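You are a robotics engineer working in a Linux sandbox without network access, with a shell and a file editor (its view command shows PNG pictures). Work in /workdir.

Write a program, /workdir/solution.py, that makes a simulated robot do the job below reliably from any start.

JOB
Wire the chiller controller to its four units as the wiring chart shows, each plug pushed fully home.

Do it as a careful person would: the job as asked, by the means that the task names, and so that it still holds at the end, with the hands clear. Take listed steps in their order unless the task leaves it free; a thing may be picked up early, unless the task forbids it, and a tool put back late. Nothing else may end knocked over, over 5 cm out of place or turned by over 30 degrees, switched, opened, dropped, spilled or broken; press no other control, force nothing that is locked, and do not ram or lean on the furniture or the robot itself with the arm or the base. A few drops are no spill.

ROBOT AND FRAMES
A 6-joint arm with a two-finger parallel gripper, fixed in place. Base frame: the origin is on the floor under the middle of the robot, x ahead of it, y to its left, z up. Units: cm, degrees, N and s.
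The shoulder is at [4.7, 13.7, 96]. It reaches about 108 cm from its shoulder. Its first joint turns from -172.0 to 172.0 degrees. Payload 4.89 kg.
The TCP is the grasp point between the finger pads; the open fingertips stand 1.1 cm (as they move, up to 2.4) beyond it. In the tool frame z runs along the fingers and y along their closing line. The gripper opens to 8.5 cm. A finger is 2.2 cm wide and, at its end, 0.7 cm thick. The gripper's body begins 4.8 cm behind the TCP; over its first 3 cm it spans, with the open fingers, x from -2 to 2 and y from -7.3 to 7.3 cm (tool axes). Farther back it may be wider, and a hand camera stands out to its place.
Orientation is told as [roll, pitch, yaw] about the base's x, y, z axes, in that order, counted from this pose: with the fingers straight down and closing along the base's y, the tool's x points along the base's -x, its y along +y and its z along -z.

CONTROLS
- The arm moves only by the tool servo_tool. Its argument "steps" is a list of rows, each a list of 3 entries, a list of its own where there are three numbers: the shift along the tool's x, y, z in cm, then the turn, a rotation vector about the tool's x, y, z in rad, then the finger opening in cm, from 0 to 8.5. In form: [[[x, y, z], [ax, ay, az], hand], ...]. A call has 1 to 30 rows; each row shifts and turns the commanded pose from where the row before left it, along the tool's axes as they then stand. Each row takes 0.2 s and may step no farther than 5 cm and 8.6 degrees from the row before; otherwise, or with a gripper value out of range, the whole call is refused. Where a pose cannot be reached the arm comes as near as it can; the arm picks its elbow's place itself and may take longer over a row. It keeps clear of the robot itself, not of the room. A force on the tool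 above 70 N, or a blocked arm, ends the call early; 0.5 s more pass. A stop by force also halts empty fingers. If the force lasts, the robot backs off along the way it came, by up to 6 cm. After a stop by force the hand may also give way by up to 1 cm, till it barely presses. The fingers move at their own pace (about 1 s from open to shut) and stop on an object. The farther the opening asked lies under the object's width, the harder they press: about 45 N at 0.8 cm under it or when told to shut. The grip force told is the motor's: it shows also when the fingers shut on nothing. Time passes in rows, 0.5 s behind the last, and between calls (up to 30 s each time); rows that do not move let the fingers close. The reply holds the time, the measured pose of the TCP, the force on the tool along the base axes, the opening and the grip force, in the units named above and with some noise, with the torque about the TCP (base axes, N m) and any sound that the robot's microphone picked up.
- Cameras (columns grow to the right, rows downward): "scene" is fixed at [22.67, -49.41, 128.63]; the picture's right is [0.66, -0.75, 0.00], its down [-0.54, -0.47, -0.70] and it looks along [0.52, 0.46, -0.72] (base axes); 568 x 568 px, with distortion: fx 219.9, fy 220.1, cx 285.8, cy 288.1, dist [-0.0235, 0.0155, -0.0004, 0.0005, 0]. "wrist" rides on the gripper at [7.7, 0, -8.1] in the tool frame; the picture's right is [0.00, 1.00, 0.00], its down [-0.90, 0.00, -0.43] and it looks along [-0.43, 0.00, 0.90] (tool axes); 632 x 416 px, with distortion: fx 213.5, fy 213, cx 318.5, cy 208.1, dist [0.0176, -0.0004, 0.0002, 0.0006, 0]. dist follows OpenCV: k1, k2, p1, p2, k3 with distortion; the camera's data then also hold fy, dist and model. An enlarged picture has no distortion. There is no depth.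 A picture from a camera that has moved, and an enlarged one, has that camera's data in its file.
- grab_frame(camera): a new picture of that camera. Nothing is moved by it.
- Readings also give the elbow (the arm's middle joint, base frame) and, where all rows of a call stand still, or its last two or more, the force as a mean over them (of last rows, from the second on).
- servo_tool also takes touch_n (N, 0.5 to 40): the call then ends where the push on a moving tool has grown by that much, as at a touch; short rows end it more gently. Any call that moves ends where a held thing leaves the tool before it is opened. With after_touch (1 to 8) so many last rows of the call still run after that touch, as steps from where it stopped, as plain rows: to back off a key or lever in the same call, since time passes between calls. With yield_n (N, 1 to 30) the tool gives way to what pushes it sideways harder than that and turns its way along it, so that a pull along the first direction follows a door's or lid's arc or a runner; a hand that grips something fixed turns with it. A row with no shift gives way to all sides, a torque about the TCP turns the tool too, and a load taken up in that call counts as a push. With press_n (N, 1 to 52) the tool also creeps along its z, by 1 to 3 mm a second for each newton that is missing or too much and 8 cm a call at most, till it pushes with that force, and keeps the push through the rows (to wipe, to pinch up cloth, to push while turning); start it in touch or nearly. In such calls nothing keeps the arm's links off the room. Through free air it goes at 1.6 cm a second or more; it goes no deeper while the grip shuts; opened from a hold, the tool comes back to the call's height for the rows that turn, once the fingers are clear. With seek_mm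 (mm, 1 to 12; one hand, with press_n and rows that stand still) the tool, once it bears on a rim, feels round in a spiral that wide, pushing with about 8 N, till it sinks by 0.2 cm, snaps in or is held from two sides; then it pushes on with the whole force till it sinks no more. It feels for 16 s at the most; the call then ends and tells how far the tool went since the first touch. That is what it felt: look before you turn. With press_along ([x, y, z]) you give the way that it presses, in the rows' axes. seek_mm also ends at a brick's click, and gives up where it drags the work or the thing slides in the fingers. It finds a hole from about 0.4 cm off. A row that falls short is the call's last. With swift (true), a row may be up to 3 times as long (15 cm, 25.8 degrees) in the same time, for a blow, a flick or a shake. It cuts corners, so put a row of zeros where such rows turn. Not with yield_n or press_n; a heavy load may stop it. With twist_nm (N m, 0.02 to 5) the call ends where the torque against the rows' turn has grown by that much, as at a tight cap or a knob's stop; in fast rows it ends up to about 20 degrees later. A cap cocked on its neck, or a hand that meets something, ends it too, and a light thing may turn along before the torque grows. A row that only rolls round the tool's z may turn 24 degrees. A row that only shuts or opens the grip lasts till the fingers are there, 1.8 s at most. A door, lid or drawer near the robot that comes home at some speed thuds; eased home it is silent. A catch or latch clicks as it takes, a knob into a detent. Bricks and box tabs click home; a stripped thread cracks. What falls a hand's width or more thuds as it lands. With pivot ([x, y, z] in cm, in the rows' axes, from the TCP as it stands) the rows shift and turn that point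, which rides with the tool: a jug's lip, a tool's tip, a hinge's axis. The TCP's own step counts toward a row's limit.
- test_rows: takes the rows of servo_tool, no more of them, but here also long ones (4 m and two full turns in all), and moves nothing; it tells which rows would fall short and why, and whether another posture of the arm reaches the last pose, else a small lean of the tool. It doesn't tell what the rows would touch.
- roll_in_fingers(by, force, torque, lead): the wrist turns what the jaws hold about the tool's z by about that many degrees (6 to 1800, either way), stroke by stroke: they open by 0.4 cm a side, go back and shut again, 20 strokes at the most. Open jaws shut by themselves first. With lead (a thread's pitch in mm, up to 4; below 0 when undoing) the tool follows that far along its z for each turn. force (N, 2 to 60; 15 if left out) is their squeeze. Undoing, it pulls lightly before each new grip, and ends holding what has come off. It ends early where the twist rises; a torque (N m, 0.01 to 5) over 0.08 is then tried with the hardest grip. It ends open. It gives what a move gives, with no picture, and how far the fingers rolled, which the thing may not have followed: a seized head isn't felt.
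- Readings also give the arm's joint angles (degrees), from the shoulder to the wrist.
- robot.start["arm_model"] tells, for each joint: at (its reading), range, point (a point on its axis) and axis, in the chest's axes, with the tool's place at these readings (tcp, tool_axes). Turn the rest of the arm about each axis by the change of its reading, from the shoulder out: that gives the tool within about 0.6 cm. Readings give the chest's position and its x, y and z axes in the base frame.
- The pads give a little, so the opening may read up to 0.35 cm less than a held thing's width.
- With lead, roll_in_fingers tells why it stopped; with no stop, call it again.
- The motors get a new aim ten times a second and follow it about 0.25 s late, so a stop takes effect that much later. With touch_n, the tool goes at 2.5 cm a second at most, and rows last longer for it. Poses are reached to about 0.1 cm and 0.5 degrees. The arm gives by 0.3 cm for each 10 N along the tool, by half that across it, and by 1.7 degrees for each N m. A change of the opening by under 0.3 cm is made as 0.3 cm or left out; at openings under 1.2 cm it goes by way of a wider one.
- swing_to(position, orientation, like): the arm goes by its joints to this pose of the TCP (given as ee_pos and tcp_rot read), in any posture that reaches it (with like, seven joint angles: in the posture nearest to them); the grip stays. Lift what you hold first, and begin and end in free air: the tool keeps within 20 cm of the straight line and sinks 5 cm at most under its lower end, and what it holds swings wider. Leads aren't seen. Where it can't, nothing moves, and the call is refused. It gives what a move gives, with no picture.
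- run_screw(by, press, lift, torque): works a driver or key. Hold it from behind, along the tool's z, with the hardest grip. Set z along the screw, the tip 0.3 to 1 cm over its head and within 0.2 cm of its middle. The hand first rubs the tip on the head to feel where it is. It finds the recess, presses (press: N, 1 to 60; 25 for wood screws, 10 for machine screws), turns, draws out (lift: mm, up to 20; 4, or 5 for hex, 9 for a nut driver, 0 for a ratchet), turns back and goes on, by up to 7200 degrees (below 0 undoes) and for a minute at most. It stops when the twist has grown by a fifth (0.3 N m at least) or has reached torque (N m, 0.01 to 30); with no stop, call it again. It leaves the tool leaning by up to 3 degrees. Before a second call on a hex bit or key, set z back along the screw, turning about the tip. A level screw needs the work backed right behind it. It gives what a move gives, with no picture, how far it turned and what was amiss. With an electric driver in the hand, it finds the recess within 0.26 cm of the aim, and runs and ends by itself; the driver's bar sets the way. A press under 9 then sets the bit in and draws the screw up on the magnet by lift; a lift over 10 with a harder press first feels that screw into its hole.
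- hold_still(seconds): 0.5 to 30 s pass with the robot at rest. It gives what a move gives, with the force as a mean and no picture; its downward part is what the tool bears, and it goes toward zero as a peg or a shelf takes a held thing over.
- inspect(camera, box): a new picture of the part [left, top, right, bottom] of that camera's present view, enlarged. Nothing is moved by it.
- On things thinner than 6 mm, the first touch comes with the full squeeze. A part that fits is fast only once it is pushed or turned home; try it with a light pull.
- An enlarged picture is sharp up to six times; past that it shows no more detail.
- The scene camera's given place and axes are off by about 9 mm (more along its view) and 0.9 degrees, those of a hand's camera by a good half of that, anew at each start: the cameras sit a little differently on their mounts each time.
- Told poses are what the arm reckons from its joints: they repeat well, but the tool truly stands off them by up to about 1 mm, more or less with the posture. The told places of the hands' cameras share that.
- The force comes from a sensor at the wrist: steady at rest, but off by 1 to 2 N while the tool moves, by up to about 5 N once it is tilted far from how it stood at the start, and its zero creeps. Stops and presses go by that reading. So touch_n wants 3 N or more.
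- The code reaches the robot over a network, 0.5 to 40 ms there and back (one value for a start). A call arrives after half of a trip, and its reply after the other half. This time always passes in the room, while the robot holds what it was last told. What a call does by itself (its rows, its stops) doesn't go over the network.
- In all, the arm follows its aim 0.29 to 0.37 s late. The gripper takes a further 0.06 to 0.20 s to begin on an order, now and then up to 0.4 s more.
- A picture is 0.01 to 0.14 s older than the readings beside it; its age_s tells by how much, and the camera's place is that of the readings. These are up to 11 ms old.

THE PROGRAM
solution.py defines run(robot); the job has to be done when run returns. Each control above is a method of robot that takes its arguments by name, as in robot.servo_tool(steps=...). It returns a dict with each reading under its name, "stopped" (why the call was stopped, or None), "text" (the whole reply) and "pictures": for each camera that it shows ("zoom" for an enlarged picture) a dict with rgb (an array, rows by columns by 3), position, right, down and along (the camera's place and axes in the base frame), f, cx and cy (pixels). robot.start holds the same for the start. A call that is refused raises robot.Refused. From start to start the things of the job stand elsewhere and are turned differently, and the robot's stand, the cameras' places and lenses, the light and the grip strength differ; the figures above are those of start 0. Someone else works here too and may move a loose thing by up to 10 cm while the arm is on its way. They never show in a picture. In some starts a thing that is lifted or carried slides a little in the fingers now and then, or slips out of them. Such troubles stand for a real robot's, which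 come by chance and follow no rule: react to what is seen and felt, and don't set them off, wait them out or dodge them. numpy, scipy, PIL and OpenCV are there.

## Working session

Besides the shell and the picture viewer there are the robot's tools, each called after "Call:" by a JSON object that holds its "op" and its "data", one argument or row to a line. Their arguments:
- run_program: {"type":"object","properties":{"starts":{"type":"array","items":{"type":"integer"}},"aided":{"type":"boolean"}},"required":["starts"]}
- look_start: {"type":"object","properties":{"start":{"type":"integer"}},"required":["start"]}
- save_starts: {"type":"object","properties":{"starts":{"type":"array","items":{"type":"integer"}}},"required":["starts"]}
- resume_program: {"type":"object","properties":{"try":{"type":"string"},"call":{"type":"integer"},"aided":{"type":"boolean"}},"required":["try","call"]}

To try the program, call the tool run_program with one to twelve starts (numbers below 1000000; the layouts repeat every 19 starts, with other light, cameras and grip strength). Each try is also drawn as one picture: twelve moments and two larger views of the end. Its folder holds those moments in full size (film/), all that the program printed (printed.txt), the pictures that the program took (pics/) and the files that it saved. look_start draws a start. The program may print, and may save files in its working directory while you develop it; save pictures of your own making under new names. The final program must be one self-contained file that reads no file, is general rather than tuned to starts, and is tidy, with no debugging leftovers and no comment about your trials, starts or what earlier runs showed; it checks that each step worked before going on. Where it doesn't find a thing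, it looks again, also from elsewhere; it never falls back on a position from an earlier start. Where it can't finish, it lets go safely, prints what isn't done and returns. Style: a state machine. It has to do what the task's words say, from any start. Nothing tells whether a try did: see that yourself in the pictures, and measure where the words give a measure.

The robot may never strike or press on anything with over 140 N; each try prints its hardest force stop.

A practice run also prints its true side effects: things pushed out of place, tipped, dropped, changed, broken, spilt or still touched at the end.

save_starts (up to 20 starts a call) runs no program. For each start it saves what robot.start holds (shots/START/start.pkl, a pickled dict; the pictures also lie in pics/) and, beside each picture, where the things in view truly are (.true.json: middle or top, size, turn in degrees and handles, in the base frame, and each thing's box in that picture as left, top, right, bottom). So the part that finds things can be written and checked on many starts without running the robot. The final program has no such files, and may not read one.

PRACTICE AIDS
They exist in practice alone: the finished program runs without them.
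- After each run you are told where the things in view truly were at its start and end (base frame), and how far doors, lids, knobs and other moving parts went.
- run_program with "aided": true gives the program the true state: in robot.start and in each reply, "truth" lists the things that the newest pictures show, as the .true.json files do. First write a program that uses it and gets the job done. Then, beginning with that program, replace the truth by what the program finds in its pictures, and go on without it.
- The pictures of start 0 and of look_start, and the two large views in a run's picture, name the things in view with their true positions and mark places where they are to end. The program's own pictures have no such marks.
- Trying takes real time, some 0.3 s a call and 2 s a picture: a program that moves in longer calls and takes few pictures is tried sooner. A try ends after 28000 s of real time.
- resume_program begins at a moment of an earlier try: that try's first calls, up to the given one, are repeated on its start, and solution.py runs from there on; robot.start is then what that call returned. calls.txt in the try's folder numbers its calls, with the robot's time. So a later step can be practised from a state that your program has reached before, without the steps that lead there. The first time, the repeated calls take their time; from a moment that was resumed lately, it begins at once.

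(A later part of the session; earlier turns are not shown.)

```bash
cd /workdir && cat src/z_debug.py dev/build.sh dev/cyc.py dev/lg.py dev/multi.py dev/see.py
```

```text
import pickle, time
np.set_printoptions(precision=2, suppress=True, linewidth=200)
LOG = open('log.txt', 'w')
def log(*a):
    print(*a, file=LOG); LOG.flush()
PICS = []
_look = Arm.look
def look(self, *a, **k):
    v = _look(self, *a, **k)
    PICS.append(dict(state=STATE[0], n=STATE[1], picture=v.picture, origin=self.origin, frame=self.frame, mount=self.mount, white=self.white, place=self.place, axes=self.axes))
    return v
Arm.look = look
STATE = ['', 0]
class Spy:
    def __init__(s, r): s._r = r; s.truth = None; s.calls = 0
    def __getattr__(s, k):
        f = getattr(s._r, k)
        if not callable(f) or k == 'Refused': return f
        def g(**kw):
            r = f(**kw); s.calls += 1
            if k in ('inspect', 'grab_frame') and 'truth' in r: s.truth = r['truth']
            if r.get('stopped') or r.get('heard'): log('   !', s.calls, r.get('stopped'), r.get('heard'), r.get('force'))
            if k == 'servo_tool' and STATE[0] in ('enter', 'push_home'):
                w = s.w; a = w.arm; old = a.reading; a.reading = r
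                PEAK[0] = max(PEAK[0], -a.force[0])
                if r.get('heard'): PUSH.append(f'{PEAK[1]:.0f}')
                PEAK[1:] = [PEAK[0]]
                log('      gap %.2f' % w.gap(), 'F', a.force, 'yz', (w.held.moved(a.place, a.axes).tip - w.aimed.tip)[1:], 'w', a.width, r['text'][-160:] if 'seek_mm' in kw else ''); a.reading = old
            return r
        return g
def vs_truth(w, plug):
    T = w.robot.truth
    if not T: return ''
    T = T['things'] if isinstance(T, dict) else T
    a = w.arm; p = plug.at([-.13, 0, 0])
    c = [(a.frame.T @ (np.array(t['centre']) - a.origin), t) for t in T if t['name'] == plug.colour + ' plug']
    if not c: return 'none'
    q, t = min(c, key=lambda x: np.linalg.norm(x[0] - p))
    return f"err {p - q} yaw {wrapped(plug.yaw + bearing(a.frame[:, 0]) - t['yaw'] - 90):.0f} tilt {t['tilt']}"
def desc(p): return f"{p.colour[0]}({p.place[0]:.1f},{p.place[1]:.1f},{p.place[2]:.2f}|{p.yaw:.0f},{p.pitch:.0f})"
_fit = fit_plug
def fit_plug(views, guess, spread, *a):
    p, c = _fit(views, guess, spread, *a)
    if STATE[0] != 'survey':
        d = p.relative_to(guess.place, guess.axes)
        log('   fit', desc(p), 'conf %.2f' % c, 'd', d.place, np.degrees(Rotation.from_matrix(d.axes).as_rotvec()).round(1), vs_truth(W[0], p))
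    if STATE[0] == 'check': CHK.append(f'{p.place[0] - guess.place[0]:.2f}/{c:.1f}')
    return p, c
W = []; CHK = []; PUSH = []; PEAK = [0]
def wrap_state(name):
    f = getattr(Wiring, name)
    def g(self):
        STATE[0] = name; STATE[1] += 1
        if name == 'enter': PEAK[:] = [0, 0]
        log(STATE[1], name, 'call', self.robot.calls, 't', self.arm.reading.get('clock'))
        nxt = f(self)
        if name == 'choose': log('   loose', ' '.join(desc(p) for p in self.loose)); log('   ->', self.plug and desc(self.plug), self.target and self.target.place, self.spot and desc(self.spot), 'lead', self.lead)
        if name == 'study' and self.grasp: log('   ', desc(self.grasp.plug), self.grasp.style)
        if name == 'carry': log('   F', self.arm.force, 'off', self.arm.place - self.arm.goal)
        if name == 'aim' and self.held: log('   socket seen', self.aimed.place - self.target.plug().place)
        if name == 'read_chart': log('   ', [(s.colour, s.place.round(2).tolist()) for s in self.sockets])
        return nxt
    g.__name__ = name
    setattr(Wiring, name, g)
for name in 'find_controller calibrate find_units read_chart choose pick_up close_fingers rise carry lost_plug put_down aim enter push_home release check study pull_out survey lay_down give_up_plug shift reseat untangle'.split():
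    if hasattr(Wiring, name): wrap_state(name)
_grip = Arm.grip
def grip(self, o):
    _grip(self, o)
    if o == 0: log('   width', self.width, self.reading['gripper_force'], 'F', self.force, 'off', self.place - self.goal)
Arm.grip = grip
_setback = Wiring.setback
def setback(self, what, allowed):
    log('   SETBACK', what); _setback(self, what, allowed)
Wiring.setback = setback
def run(robot):
    spy = Spy(robot); w = Wiring(spy); spy.w = w; W.append(w); t = time.process_time()
    try:
        w.run()
    finally:
        pickle.dump(PICS, open('pics.pkl', 'wb'))
        print('CHECK', ' '.join(CHK)); print('PUSH', ' '.join(PUSH))
        print('SUMMARY filled', sum(s.filled for s in w.sockets), dict(w.setbacks), 'cpu', round(time.process_time() - t))
#!/bin/bash
cd /workdir
if [ "$1" = final ]; then cat src/[a-h]_*.py > solution.py; else cat src/[a-h]_*.py src/z_debug.py > solution.py; fi
python3 -m py_compile solution.py && (python3 -m pyflakes solution.py 2>/dev/null | grep -v redefinition; wc -l solution.py)
"""cyc.py run... : one line per survey cycle"""
import sys,re; sys.path.insert(0,'dev')
from lg import blocks
def cycles(run):
    out=[];cur=None
    for b in blocks(run):
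        n,name=b[0].split()[:2]
        if name=='survey': cur=[n]; out.append(cur)
        if cur is None: cur=[n]; out.append(cur)
        txt='\n'.join(b[1:])
        if name=='choose':
            m=re.search(r'-> (\S+) (\[.*?\]|None) (\S+)',txt)
            if m: cur.append(re.sub(r',\d\.\d\d\|','|',m[1])+('>S%.0f'%float(m[2].strip('[]').split()[1]) if m[2]!='None' else '>'+re.sub(r',\d\.\d\d\|','|',m[3])))
        elif name in('pull_out','give_up_plug','lost_plug','reseat','haul'): cur.append(name.upper())
        if name=='study':
            m=re.search(r"'lean': (\d+), 'twist': (\S+), 'floor': (\S+), 'opening': (\d\.\d)",txt)
            if m and m.groups()!=('20','0','0.2','3.2'): cur.append('g'+'/'.join(m.groups()))
        if name=='aim':
            m=re.search(r'conf (\S+) d \[(.*?)\] \[(.*?)\]',txt)
            if m:
                d=[float(x) for x in m[2].split()]; r=[float(x) for x in m[3].split()]
                if float(m[1])<.75 or max(map(abs,d))>.25 or max(map(abs,r))>3.5: cur.append(f'aim[{m[1]} {d} {r}]')
        for l in b[1:]:
            if 'SETBACK' in l and 'laid clear' not in l: cur.append('!'+l.split('SETBACK ')[1][:26])
            if l.startswith('   !') and 'snap' not in l and name not in('lay_down',): cur.append(f"{name}:{'TOUCH' if 'TOUCH' in l else l.split(None,2)[2][:60]}")
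            if l.startswith('   width') and name=='pick_up' and abs(float(l.split()[1])-1.6)>.04: cur.append('w'+l.split()[1])
    return out
if __name__=='__main__':
    odd='-o' in sys.argv
    for run in sys.argv[1:]:
        if run=='-o': continue
        C=cycles(run); print('==',run,len(C),'cycles')
        for c in C:
            if len(c)>(2 if odd else 1) and not (odd and len(c)==3 and c[2][0] in 'gw'): print('  ',' '.join(c))
"""lg.py run from to : states of a run's log"""
import re,sys,glob
def blocks(run):
    L=open(glob.glob(f'runs/{run}/log.txt')[0]).read().split('\n'); B=[]
    for l in L:
        if re.match(r'\d+ ',l): B.append([l])
        elif B and not l.startswith('chest'): B[-1].append(re.sub(r'the force on the tool changed.*?got','TOUCH',l))
    return B
if __name__=='__main__':
    B=blocks(sys.argv[1])
    for b in B[int(sys.argv[2])-1:int(sys.argv[3])]: print('\n'.join(l[:190] for l in b))
"""multi.py cols scale run:spec,spec ..."""
import sys; sys.path.insert(0,'dev')
from see import *
ims=[]
for a in sys.argv[3:]:
    run,specs=a.split(':'); P=load(run); specs=specs.split(',')
    if specs==['tops']: specs=[str(n) for n in sorted({p['n'] for p in P if p['state'] in ('choose','survey')})]
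    ims+=sum([pick(P,s) for s in specs],[])
mont(ims,'/tmp/m.png',int(sys.argv[1]),float(sys.argv[2]))
"""see.py run cols scale n[.k] ... : montage of the program's pictures by state number (turned upright)"""
import sys,glob,json,time; sys.path[:0]=['dev','.']
from mont import mont
import pickle,numpy as np,cv2
exec(''.join(open(f).read() for f in sorted(glob.glob('src/[a-g]_*.py'))))
np.set_printoptions(precision=2,suppress=True,linewidth=170)
def load(run):
    P=pickle.load(open(glob.glob(f'runs/{run}/pics.pkl')[0],'rb'))
    for p in P: p['view']=View(p['picture'],p['origin'],p['frame'],p['mount'],p['white'])
    return P
def top(ps,step=0.12):
    grid=plane_grid(np.array([-15,0,0.5]),-LEFT,-AHEAD,42,20,step)
    out=np.zeros(grid.shape,np.float32); best=np.full(grid.shape[:2],1e9)
    for p in ps:
        v=p['view']; im=v.sample(v.rgb,grid); d=np.abs(grid[...,1]-v.eye[1])+1e3*(im.sum(2)==0)
        m=d<best; out[m]=im[m]; best[m]=d[m]
    return np.clip(out,0,255).astype(np.uint8)[...,::-1].copy()
def pick(P,spec):
    n,*k=spec.split('.'); ps=[p for p in P if p['n']==int(n)]
    if k: ps=[ps[int(k[0])]]
    ims=[top(ps)] if ps[0]['state'] in ('choose','survey') and not k else [p['picture']['rgb'][::-1,::-1,::-1].copy() for p in ps]
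    for im in ims: cv2.putText(im,spec+' '+ps[0]['state'],(5,22),0,.7,(255,255,255),2)
    return ims
if __name__=='__main__':
    P=load(sys.argv[1]); specs=sys.argv[4:]
    if specs==['tops']: specs=[str(n) for n in sorted({p['n'] for p in P if p['state'] in ('choose','survey')})]
    mont(sum([pick(P,s) for s in specs],[]),'/tmp/m.png',int(sys.argv[2]),float(sys.argv[3]))
```

```bash
cd /workdir && python3 dev/cyc.py 012_start6 012_start14 012_start18 012_start2; ls runs/012_start6; ls shots | head -30
```

```text
== 012_start6 32 cycles
   5 g(-7.3,7.5|-34,0)>g(-8.4,9.8|-30,-0)
   12 b(-5.5,-16.0|0,-0)>b(-7.0,-21.6|0,0)
   19 y(-9.0,18.6|14,0)>y(-12.0,-1.4|-20,-0) g20/0/0.55/3.2
   26 y(-11.1,23.6|29,0)>S7
   36 y(-11.6,-2.0|-29,1)>S-18
   46 b(-5.4,-10.1|-2,-0)>b(-14.4,8.2|20,0)
   53 b(-6.3,-21.6|-32,0)>S2
   63 b(-13.1,9.5|54,-0)>S30
   73 r(-8.0,-27.8|-13,0)>r(-17.6,-0.6|20,0)
   80 r(-9.3,-33.3|-41,0)>S-7
   90 r(-17.1,1.4|59,0)>S18
   100 g(-8.3,9.6|-29,1)>g(-13.6,-11.0|-20,-0) g20/0/0.55/3.2 carry:stopped in row 7: the held thing left the tool; the commande LOST_PLUG !the plugs keep slipping ou
   107 g(-4.2,10.5|-23,-0)>S-30 g20/0/0.55/3.2 pick_up:TOUCH !the fingers don't get to a
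   112 g(-4.2,10.5|-23,-0)>S-30 g10/0/0.08/2.2 PULL_OUT
   117 g(-7.3,11.9|-21,0)>g(-13.8,-11.0|-20,-0) g20/22/0.2/3.2
   124 g(-13.3,-11.3|-61,-1)>S-30 aim[0.74 [0.25, -0.04, 0.0] [-0.4, 9.9, -0.4]]
   134 g(-3.0,9.5|84,-0)>S-2 g10/-20/0.08/2.9 PULL_OUT pull_out:TOUCH
   139 g(-8.4,9.4|81,0)>S-2 g10/-20/0.08/2.9 !a plug doesn't lie as it s
   143 g(-8.4,9.4|81,0)>S-2 g10/-20/0.08/2.9 !a plug doesn't lie as it s
   147 g(-8.4,9.4|81,0)>S-2 g10/-20/0.08/2.9 !a plug doesn't lie as it s
   151 g(-8.4,9.4|82,0)>S-2 g10/-20/0.08/2.9 !a plug doesn't lie as it s
   155 g(-8.4,9.4|81,0)>S-2 g10/-20/0.08/2.9 !a plug doesn't lie as it s
   159 g(-8.4,9.4|82,0)>S-2 g10/-20/0.08/2.9 !a plug doesn't lie as it s
   163 g(-8.4,9.4|81,0)>S-2 g10/-20/0.08/2.9 !a plug doesn't lie as it s
   167 g(-8.4,9.4|81,0)>S-2 g10/-20/0.08/2.9 !a plug doesn't lie as it s
   171 g(-8.4,9.4|81,0)>S-2 g10/-20/0.08/2.9 !a plug doesn't lie as it s
   175 g(-8.4,9.4|81,0)>S-2 g10/-20/0.08/2.9 !a plug doesn't lie as it s
   179 g(-8.4,9.4|81,0)>S-2 g10/-20/0.08/2.9 !a plug doesn't lie as it s
   183 g(-8.4,9.4|82,0)>S-2 g10/0/0.08/2.2 PULL_OUT pull_out:TOUCH
   188 g(-10.8,6.6|85,-0)>S-2
   198 g(-10.8,6.7|84,-0)>None
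== 012_start14 22 cycles
   5 g(-4.4,5.7|-3,-0)>g(-8.6,9.2|-3,-0)
   12 y(-4.6,18.4|24,-0)>y(-13.2,-1.0|-20,-0)
   19 g(-9.5,7.4|8,0)>g(-8.6,8.8|8,0)
   26 y(-8.2,22.5|34,0)>S7
   36 y(-11.8,-0.6|-34,-0)>S-18 g20/0/0.55/3.2
   46 b(-6.6,-1.5|-30,0)>b(-10.6,17.2|20,0)
   53 b(-9.1,-7.1|-18,0)>S2
   63 b(-6.9,13.3|53,0)>S30 g10/-20/0.08/2.9 PULL_OUT pull_out:TOUCH
   68 b(-6.5,13.0|50,0)>S30 g10/-20/0.08/2.9 PULL_OUT pull_out:TOUCH
   73 b(-6.2,12.7|49,0)>S30 g10/20/0.08/2.9 PULL_OUT
   78 b(-21.7,17.6|22,-0)>S30 g20/0/0.55/3.2
   88 r(-8.9,-21.9|-26,0)>r(-11.6,-0.4|20,0)
   95 r(-11.4,-27.3|-38,1)>S-7
   105 r(-11.4,-0.2|26,0)>S18
   115 g(-8.5,8.8|10,0)>g(-8.2,-10.4|-20,-0)
   122 g(-0.6,11.2|-29,-0)>S-2 g10/0/0.08/2.2 PULL_OUT
   127 g(-6.4,11.2|-29,0)>S-2
   137 g(-6.3,-8.3|-49,-0)>S-30 g33/0/0.55/2.5 pick_up:TOUCH !the fingers don't get to a
   142 g(-6.4,-8.3|-47,-0)>S-30 g10/0/0.08/2.2 PULL_OUT
   147 g(-15.3,-9.6|-11,-1)>S-30 g20/0/0.55/3.2 aim[0.72 [0.11, 0.03, -0.05] [-0.5, -0.3, -0.1]]
   157 g(-15.2,-9.4|-13,-1)>None
== 012_start18 16 cycles
   5 b(-9.1,0.2|-21,0)>b(-12.6,11.2|20,0)
   12 b(-11.3,-5.5|-22,0)>S2
   22 b(-11.9,12.0|28,-1)>S30 g20/0/0.55/3.2
   32 y(-5.6,18.1|4,0)>y(-11.2,19.6|4,0)
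   39 r(-10.2,-22.0|32,0)>r(-11.2,-0.4|20,0)
   46 r(-6.5,-26.4|-30,0)>S-7
   56 r(-10.3,0.7|22,1)>S18
   66 g(-7.8,7.2|-14,0)>g(-12.0,-10.2|-20,-0)
   73 g(2.8,11.6|7,-1)>S-2 g10/0/0.08/2.2 PULL_OUT
   78 g(-5.5,5.2|-14,-0)>S-2 aim[0.65 [0.5, 0.07, 0.15] [-0.1, -0.5, -0.8]]
   88 g(-10.0,-10.7|-59,-0)>S-30 aim[0.70 [0.21, 0.06, -0.03] [-0.5, 2.4, -0.1]]
   98 y(-9.4,18.6|2,0)>y(-10.0,0.2|-20,-0) g20/0/0.55/3.2
   105 y(-4.1,24.1|0,-0)>S7
   115 y(-8.3,-0.2|-56,-0)>S-18
   125 y(-8.4,-0.3|-55,-1)>None
== 012_start2 16 cycles
   5 b(-7.1,-8.3|29,0)>b(-7.8,-10.0|29,0)
   12 r(-17.5,-17.6|-39,-0)>r(-12.0,2.0|20,0)
   19 r(-20.2,-20.9|-47,-0)>S-7
   29 r(-12.1,3.0|25,0)>S18 g20/0/0.55/3.2
   39 g(-4.1,-2.3|-9,-0)>g(-13.8,-8.2|-20,-0)
   46 g(-2.9,3.6|-21,-0)>S-2 aim[0.74 [0.05, 0.05, -0.09] [-0.1, -0.5, 0.1]]
   56 g(-12.6,-9.1|-50,-0)>S-30
   66 y(-8.9,23.3|29,0)>y(-9.8,0.6|-20,-0)
   73 y(-11.8,28.5|44,1)>S7
   83 y(-9.4,0.3|-21,0)>S-18
   93 b(-7.8,-9.9|29,1)>b(-11.4,9.2|20,0)
   100 b(4.0,-11.7|-5,-0)>S2 g10/0/0.08/2.2 PULL_OUT
   105 b(-10.0,-7.7|-4,0)>S2 g20/0/0.2/2.5
   115 b(-7.9,7.9|39,0)>S30 g20/0/0.55/3.2 aim[0.93 [0.47, 0.11, 0.1] [-0.1, -1.7, 0.3]]
   125 b(-7.9,7.8|39,-0)>None
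calls.txt
film
film.png
log.txt
pics
pics.pkl
printed.txt
solution.py
0
1
10
11
12
13
14
15
16
17
18
2
3
4
5
6
7
8
9
```

View /workdir/start0/pics/000_scene.png

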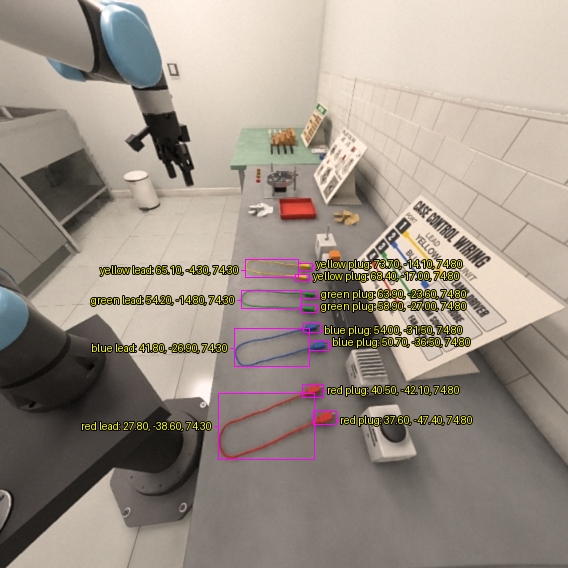

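```bash
cd /workdir && python3 dev/multi.py 3 0.8 012_start6:5,73,100,107,117,124,134,139,188 && python3 dev/lg.py 012_start6 117 142 | cut -c1-170
```

```text
117 survey call 375 t 745.8
118 choose call 381 t 752.9
   loose g(-3.8,12.6,0.83|-36,-0) g(-7.3,11.9,0.83|-21,0)
   -> g(-7.3,11.9,0.83|-21,0) None g(-13.8,-11.0,0.85|-20,-0) lead green
119 study call 381 t 752.9
   fit g(-7.3,11.9,0.83|-21,1) conf 0.99 d [ 0.02  0.03 -0.01] [-0.3 -0.3  0.4] err [-0.07 -0.05  0.08] yaw 0 tilt 90
    g(-7.3,11.9,0.83|-21,1) {'front': 0.9, 'lean': 20, 'twist': 22, 'floor': 0.2, 'opening': 3.2}
120 pick_up call 383 t 756.6
   fit g(-7.3,11.9,0.83|-21,0) conf 0.97 d [ 0.02 -0.02  0.  ] [-1.9  0.3 -0.4] err [-0.06 -0.07  0.08] yaw 0 tilt 90
   width 1.59 41.0 F [1.72 1.15 0.35] off [-0.01 -0.01  0.11]
121 carry call 389 t 766.2
   F [ 1.55  1.2  -0.62] off [ 0.05 -0.07  0.04]
122 lay_down call 391 t 782.6
123 rise call 393 t 786.1
124 survey call 394 t 793.3
125 choose call 400 t 800.4
   loose g(-13.3,-11.3,0.85|-61,-1)
   -> g(-13.3,-11.3,0.85|-61,-1) [ -0.03 -30.     3.01] None lead green
126 study call 400 t 800.4
   fit g(-13.2,-11.6,0.84|-56,-1) conf 0.93 d [ 0.26 -0.06 -0.  ] [0.  0.1 4.4] err [-0.04 -0.09 -0.51] yaw 1 tilt 68
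    g(-13.2,-11.6,0.84|-56,-1) {'front': 0.9, 'lean': 20, 'twist': 0, 'floor': 0.2, 'opening': 3.2}
127 pick_up call 402 t 803.9
   fit g(-13.2,-11.6,1.07|-57,-9) conf 0.77 d [-0.08 -0.02  0.23] [-1.8  8.2 -0.5] err [-0.1  -0.04 -0.26] yaw 0 tilt 68
   width 1.59 40.9 F [0.31 0.74 0.27] off [-0.02 -0.    0.04]
128 carry call 408 t 814.9
   F [2.1  1.42 0.06] off [-0.02  0.04  0.04]
129 aim call 410 t 830.4
   fit g(-4.0,-30.0,3.06|-0,-10) conf 0.74 d [ 0.25 -0.04  0.  ] [-0.4  9.9 -0.4] err [ 0.27 -0.07 -0.17] yaw -0 tilt 78
   socket seen [-0.   -0.01 -0.02]
130 enter call 411 t 830.4
      gap 1.39 F [ 2.59  1.27 -0.21] yz [-0.03  0.03] w 1.59 
      gap 0.86 F [1.9  1.   0.25] yz [-0.06  0.04] w 1.59 
131 push_home call 413 t 834.1
      gap 0.68 F [1.99 1.2  0.16] yz [0.01 0.01] w 1.59 
      gap 0.48 F [ 1.11  1.55 -1.63] yz [ 0.01 -0.08] w 1.59 
      gap 0.36 F [-0.9   2.09 -2.3 ] yz [ 0.01 -0.08] w 1.59 
      gap 0.24 F [-4.96  0.73 -0.14] yz [ 0.01 -0.11] w 1.59 
      gap 0.11 F [-7.8   0.29  0.34] yz [ 0.02 -0.08] w 1.59 
      gap 0.05 F [-12.35   0.61   1.2 ] yz [ 0.01 -0.09] w 1.59 
      gap -0.02 F [-15.73   0.95   1.86] yz [-0.01 -0.09] w 1.59 
      gap -0.06 F [-19.86   1.17   0.96] yz [-0.02 -0.1 ] w 1.59 
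   ! 422 None snap [-11.0, 12.1, -0.4]
      gap -0.41 F [-16.24   0.9   -0.68] yz [ 0.01 -0.14] w 1.59 
      gap -0.42 F [-1.42 -0.98 -2.16] yz [ 0.01 -0.14] w 1.59 
      gap -0.42 F [-1.04 -0.98 -2.12] yz [ 0.01 -0.13] w 1.59 
132 release call 424 t 850.5
133 rise call 426 t 854.9
134 survey call 427 t 860.2
135 choose call 433 t 867.3
   loose g(-3.0,9.5,0.85|84,-0)
   -> g(-3.0,9.5,0.85|84,-0) [-0.  -2.2  3. ] None lead green
136 study call 433 t 867.3
   fit g(-3.3,10.1,0.82|80,0) conf 0.48 d [ 0.5   0.44 -0.  ] [-0.4 -0.1 -4. ] err [-0.11  0.06 -0.83] yaw -4 tilt 59
    g(-7.1,-3.6,0.85|66,0) {'front': 1.05, 'lean': 10, 'twist': -20, 'floor': 0.08, 'opening': 2.9000000000000004}
137 pull_out call 435 t 870.1
   width 0.18 40.8 F [1.24 0.83 0.49] off [-0.01 -0.05  0.07]
   ! 441 stopped in row 15: TOUCH None [1.2, -1.3, -0.3]
   SETBACK the plugs can't be laid clear
138 rise call 443 t 889.6
139 survey call 444 t 896.4
140 choose call 450 t 903.9
   loose g(-8.4,9.4,0.85|81,0)
   -> g(-8.4,9.4,0.85|81,0) [-0.  -2.2  3. ] None lead green
141 study call 450 t 903.9
   fit g(-8.4,9.0,0.85|79,0) conf 0.39 d [-0.38 -0.01  0.  ] [ 0.   0.1 -2.1] err [ 0.25  0.2  -2.2 ] yaw -1 tilt 86
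   SETBACK a plug doesn't lie as it seemed to
    g(-7.1,-3.6,0.85|66,0) {'front': 1.05, 'lean': 10, 'twist': -20, 'floor': 0.08, 'opening': 2.9000000000000004}
142 rise call 452 t 906.8
```

View /tmp/m.png

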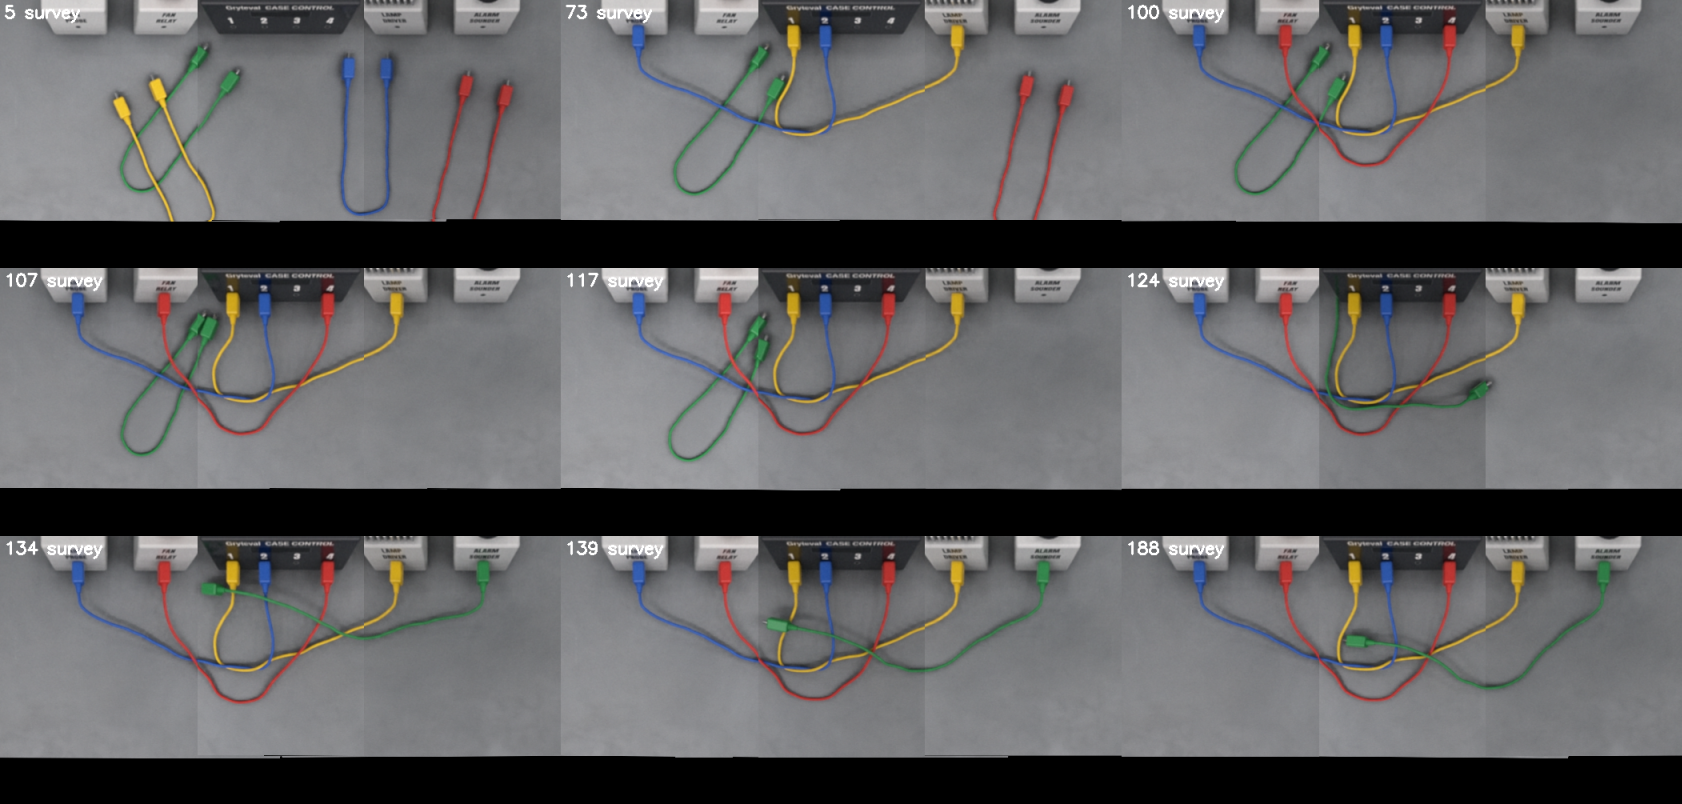

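```bash
cd /workdir && python3 dev/multi.py 3 0.8 012_start14:53,63,65,68,73,78 && python3 dev/lg.py 012_start14 63 78 | cut -c1-170 | grep -v "^[0-9]* \(survey\|rise\|choose\)"
```

```text
   loose r(-11.6,-27.3,0.84|-26,1) r(-9.0,-21.9,0.84|-26,0) g(-4.7,11.4,0.84|-10,-0) g(-8.6,8.8,0.84|10,-0) b(-6.9,13.3,0.86|53,0)
   -> b(-6.9,13.3,0.86|53,0) [ 0.01 30.03  3.  ] None lead blue
65 study call 221 t 411.1
   fit b(-7.0,13.5,0.87|42,-0) conf 0.88 d [0.13 0.25 0.  ] [  1.9  -0.  -10.7] err [ 0.01  0.07 -0.62] yaw 0 tilt 63
    b(-12.6,5.2,0.85|55,0) {'front': 1.05, 'lean': 10, 'twist': -20, 'floor': 0.08, 'opening': 2.9000000000000004}
66 pull_out call 223 t 414.8
   width 0.32 33.4 F [0.4  0.31 0.33] off [0.04 0.02 0.01]
   ! 229 stopped in row 4: TOUCH None [1.7, -1.5, 0.2]
   SETBACK the plugs can't be laid clear
   loose r(-11.5,-27.3,0.84|-26,1) r(-8.9,-21.9,0.84|-26,0) g(-4.8,11.2,0.84|-10,-0) g(-8.5,8.8,0.84|10,0) b(-6.5,13.0,0.86|50,0)
   -> b(-6.5,13.0,0.86|50,0) [ 0.01 30.03  3.  ] None lead blue
70 study call 238 t 443.4
   fit b(-6.6,13.2,0.87|39,-0) conf 0.88 d [0.09 0.21 0.01] [  1.7  -0.  -11.4] err [ 0.01  0.15 -0.62] yaw -0 tilt 62
    b(-12.7,5.3,0.85|56,0) {'front': 1.05, 'lean': 10, 'twist': -20, 'floor': 0.08, 'opening': 2.9000000000000004}
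71 pull_out call 240 t 447.0
   width 0.32 34.0 F [-0.06  0.33  0.33] off [ 0.09 -0.01  0.05]
   ! 246 stopped in row 4: TOUCH None [2.3, -2.0, 0.0]
   SETBACK the plugs can't be laid clear
   loose r(-11.5,-27.3,0.84|-26,1) r(-8.9,-21.9,0.84|-26,0) g(-8.5,8.8,0.84|10,0) g(-5.0,10.7,0.84|-13,-0) b(-6.2,12.7,0.86|49,0)
   -> b(-6.2,12.7,0.86|49,0) [ 0.01 30.03  3.  ] None lead blue
75 study call 255 t 475.8
   fit b(-6.3,12.9,0.87|36,-0) conf 0.88 d [0.09 0.19 0.  ] [  1.8  -0.1 -12.1] err [ 0.04  0.09 -0.62] yaw -1 tilt 62
    b(-12.2,6.0,0.85|56,0) {'front': 1.05, 'lean': 10, 'twist': 20, 'floor': 0.08, 'opening': 2.9000000000000004}
76 pull_out call 257 t 479.4
   width 0.23 34.1 F [0.41 0.08 1.03] off [0.01 0.02 0.13]
   SETBACK the plugs can't be laid clear
```

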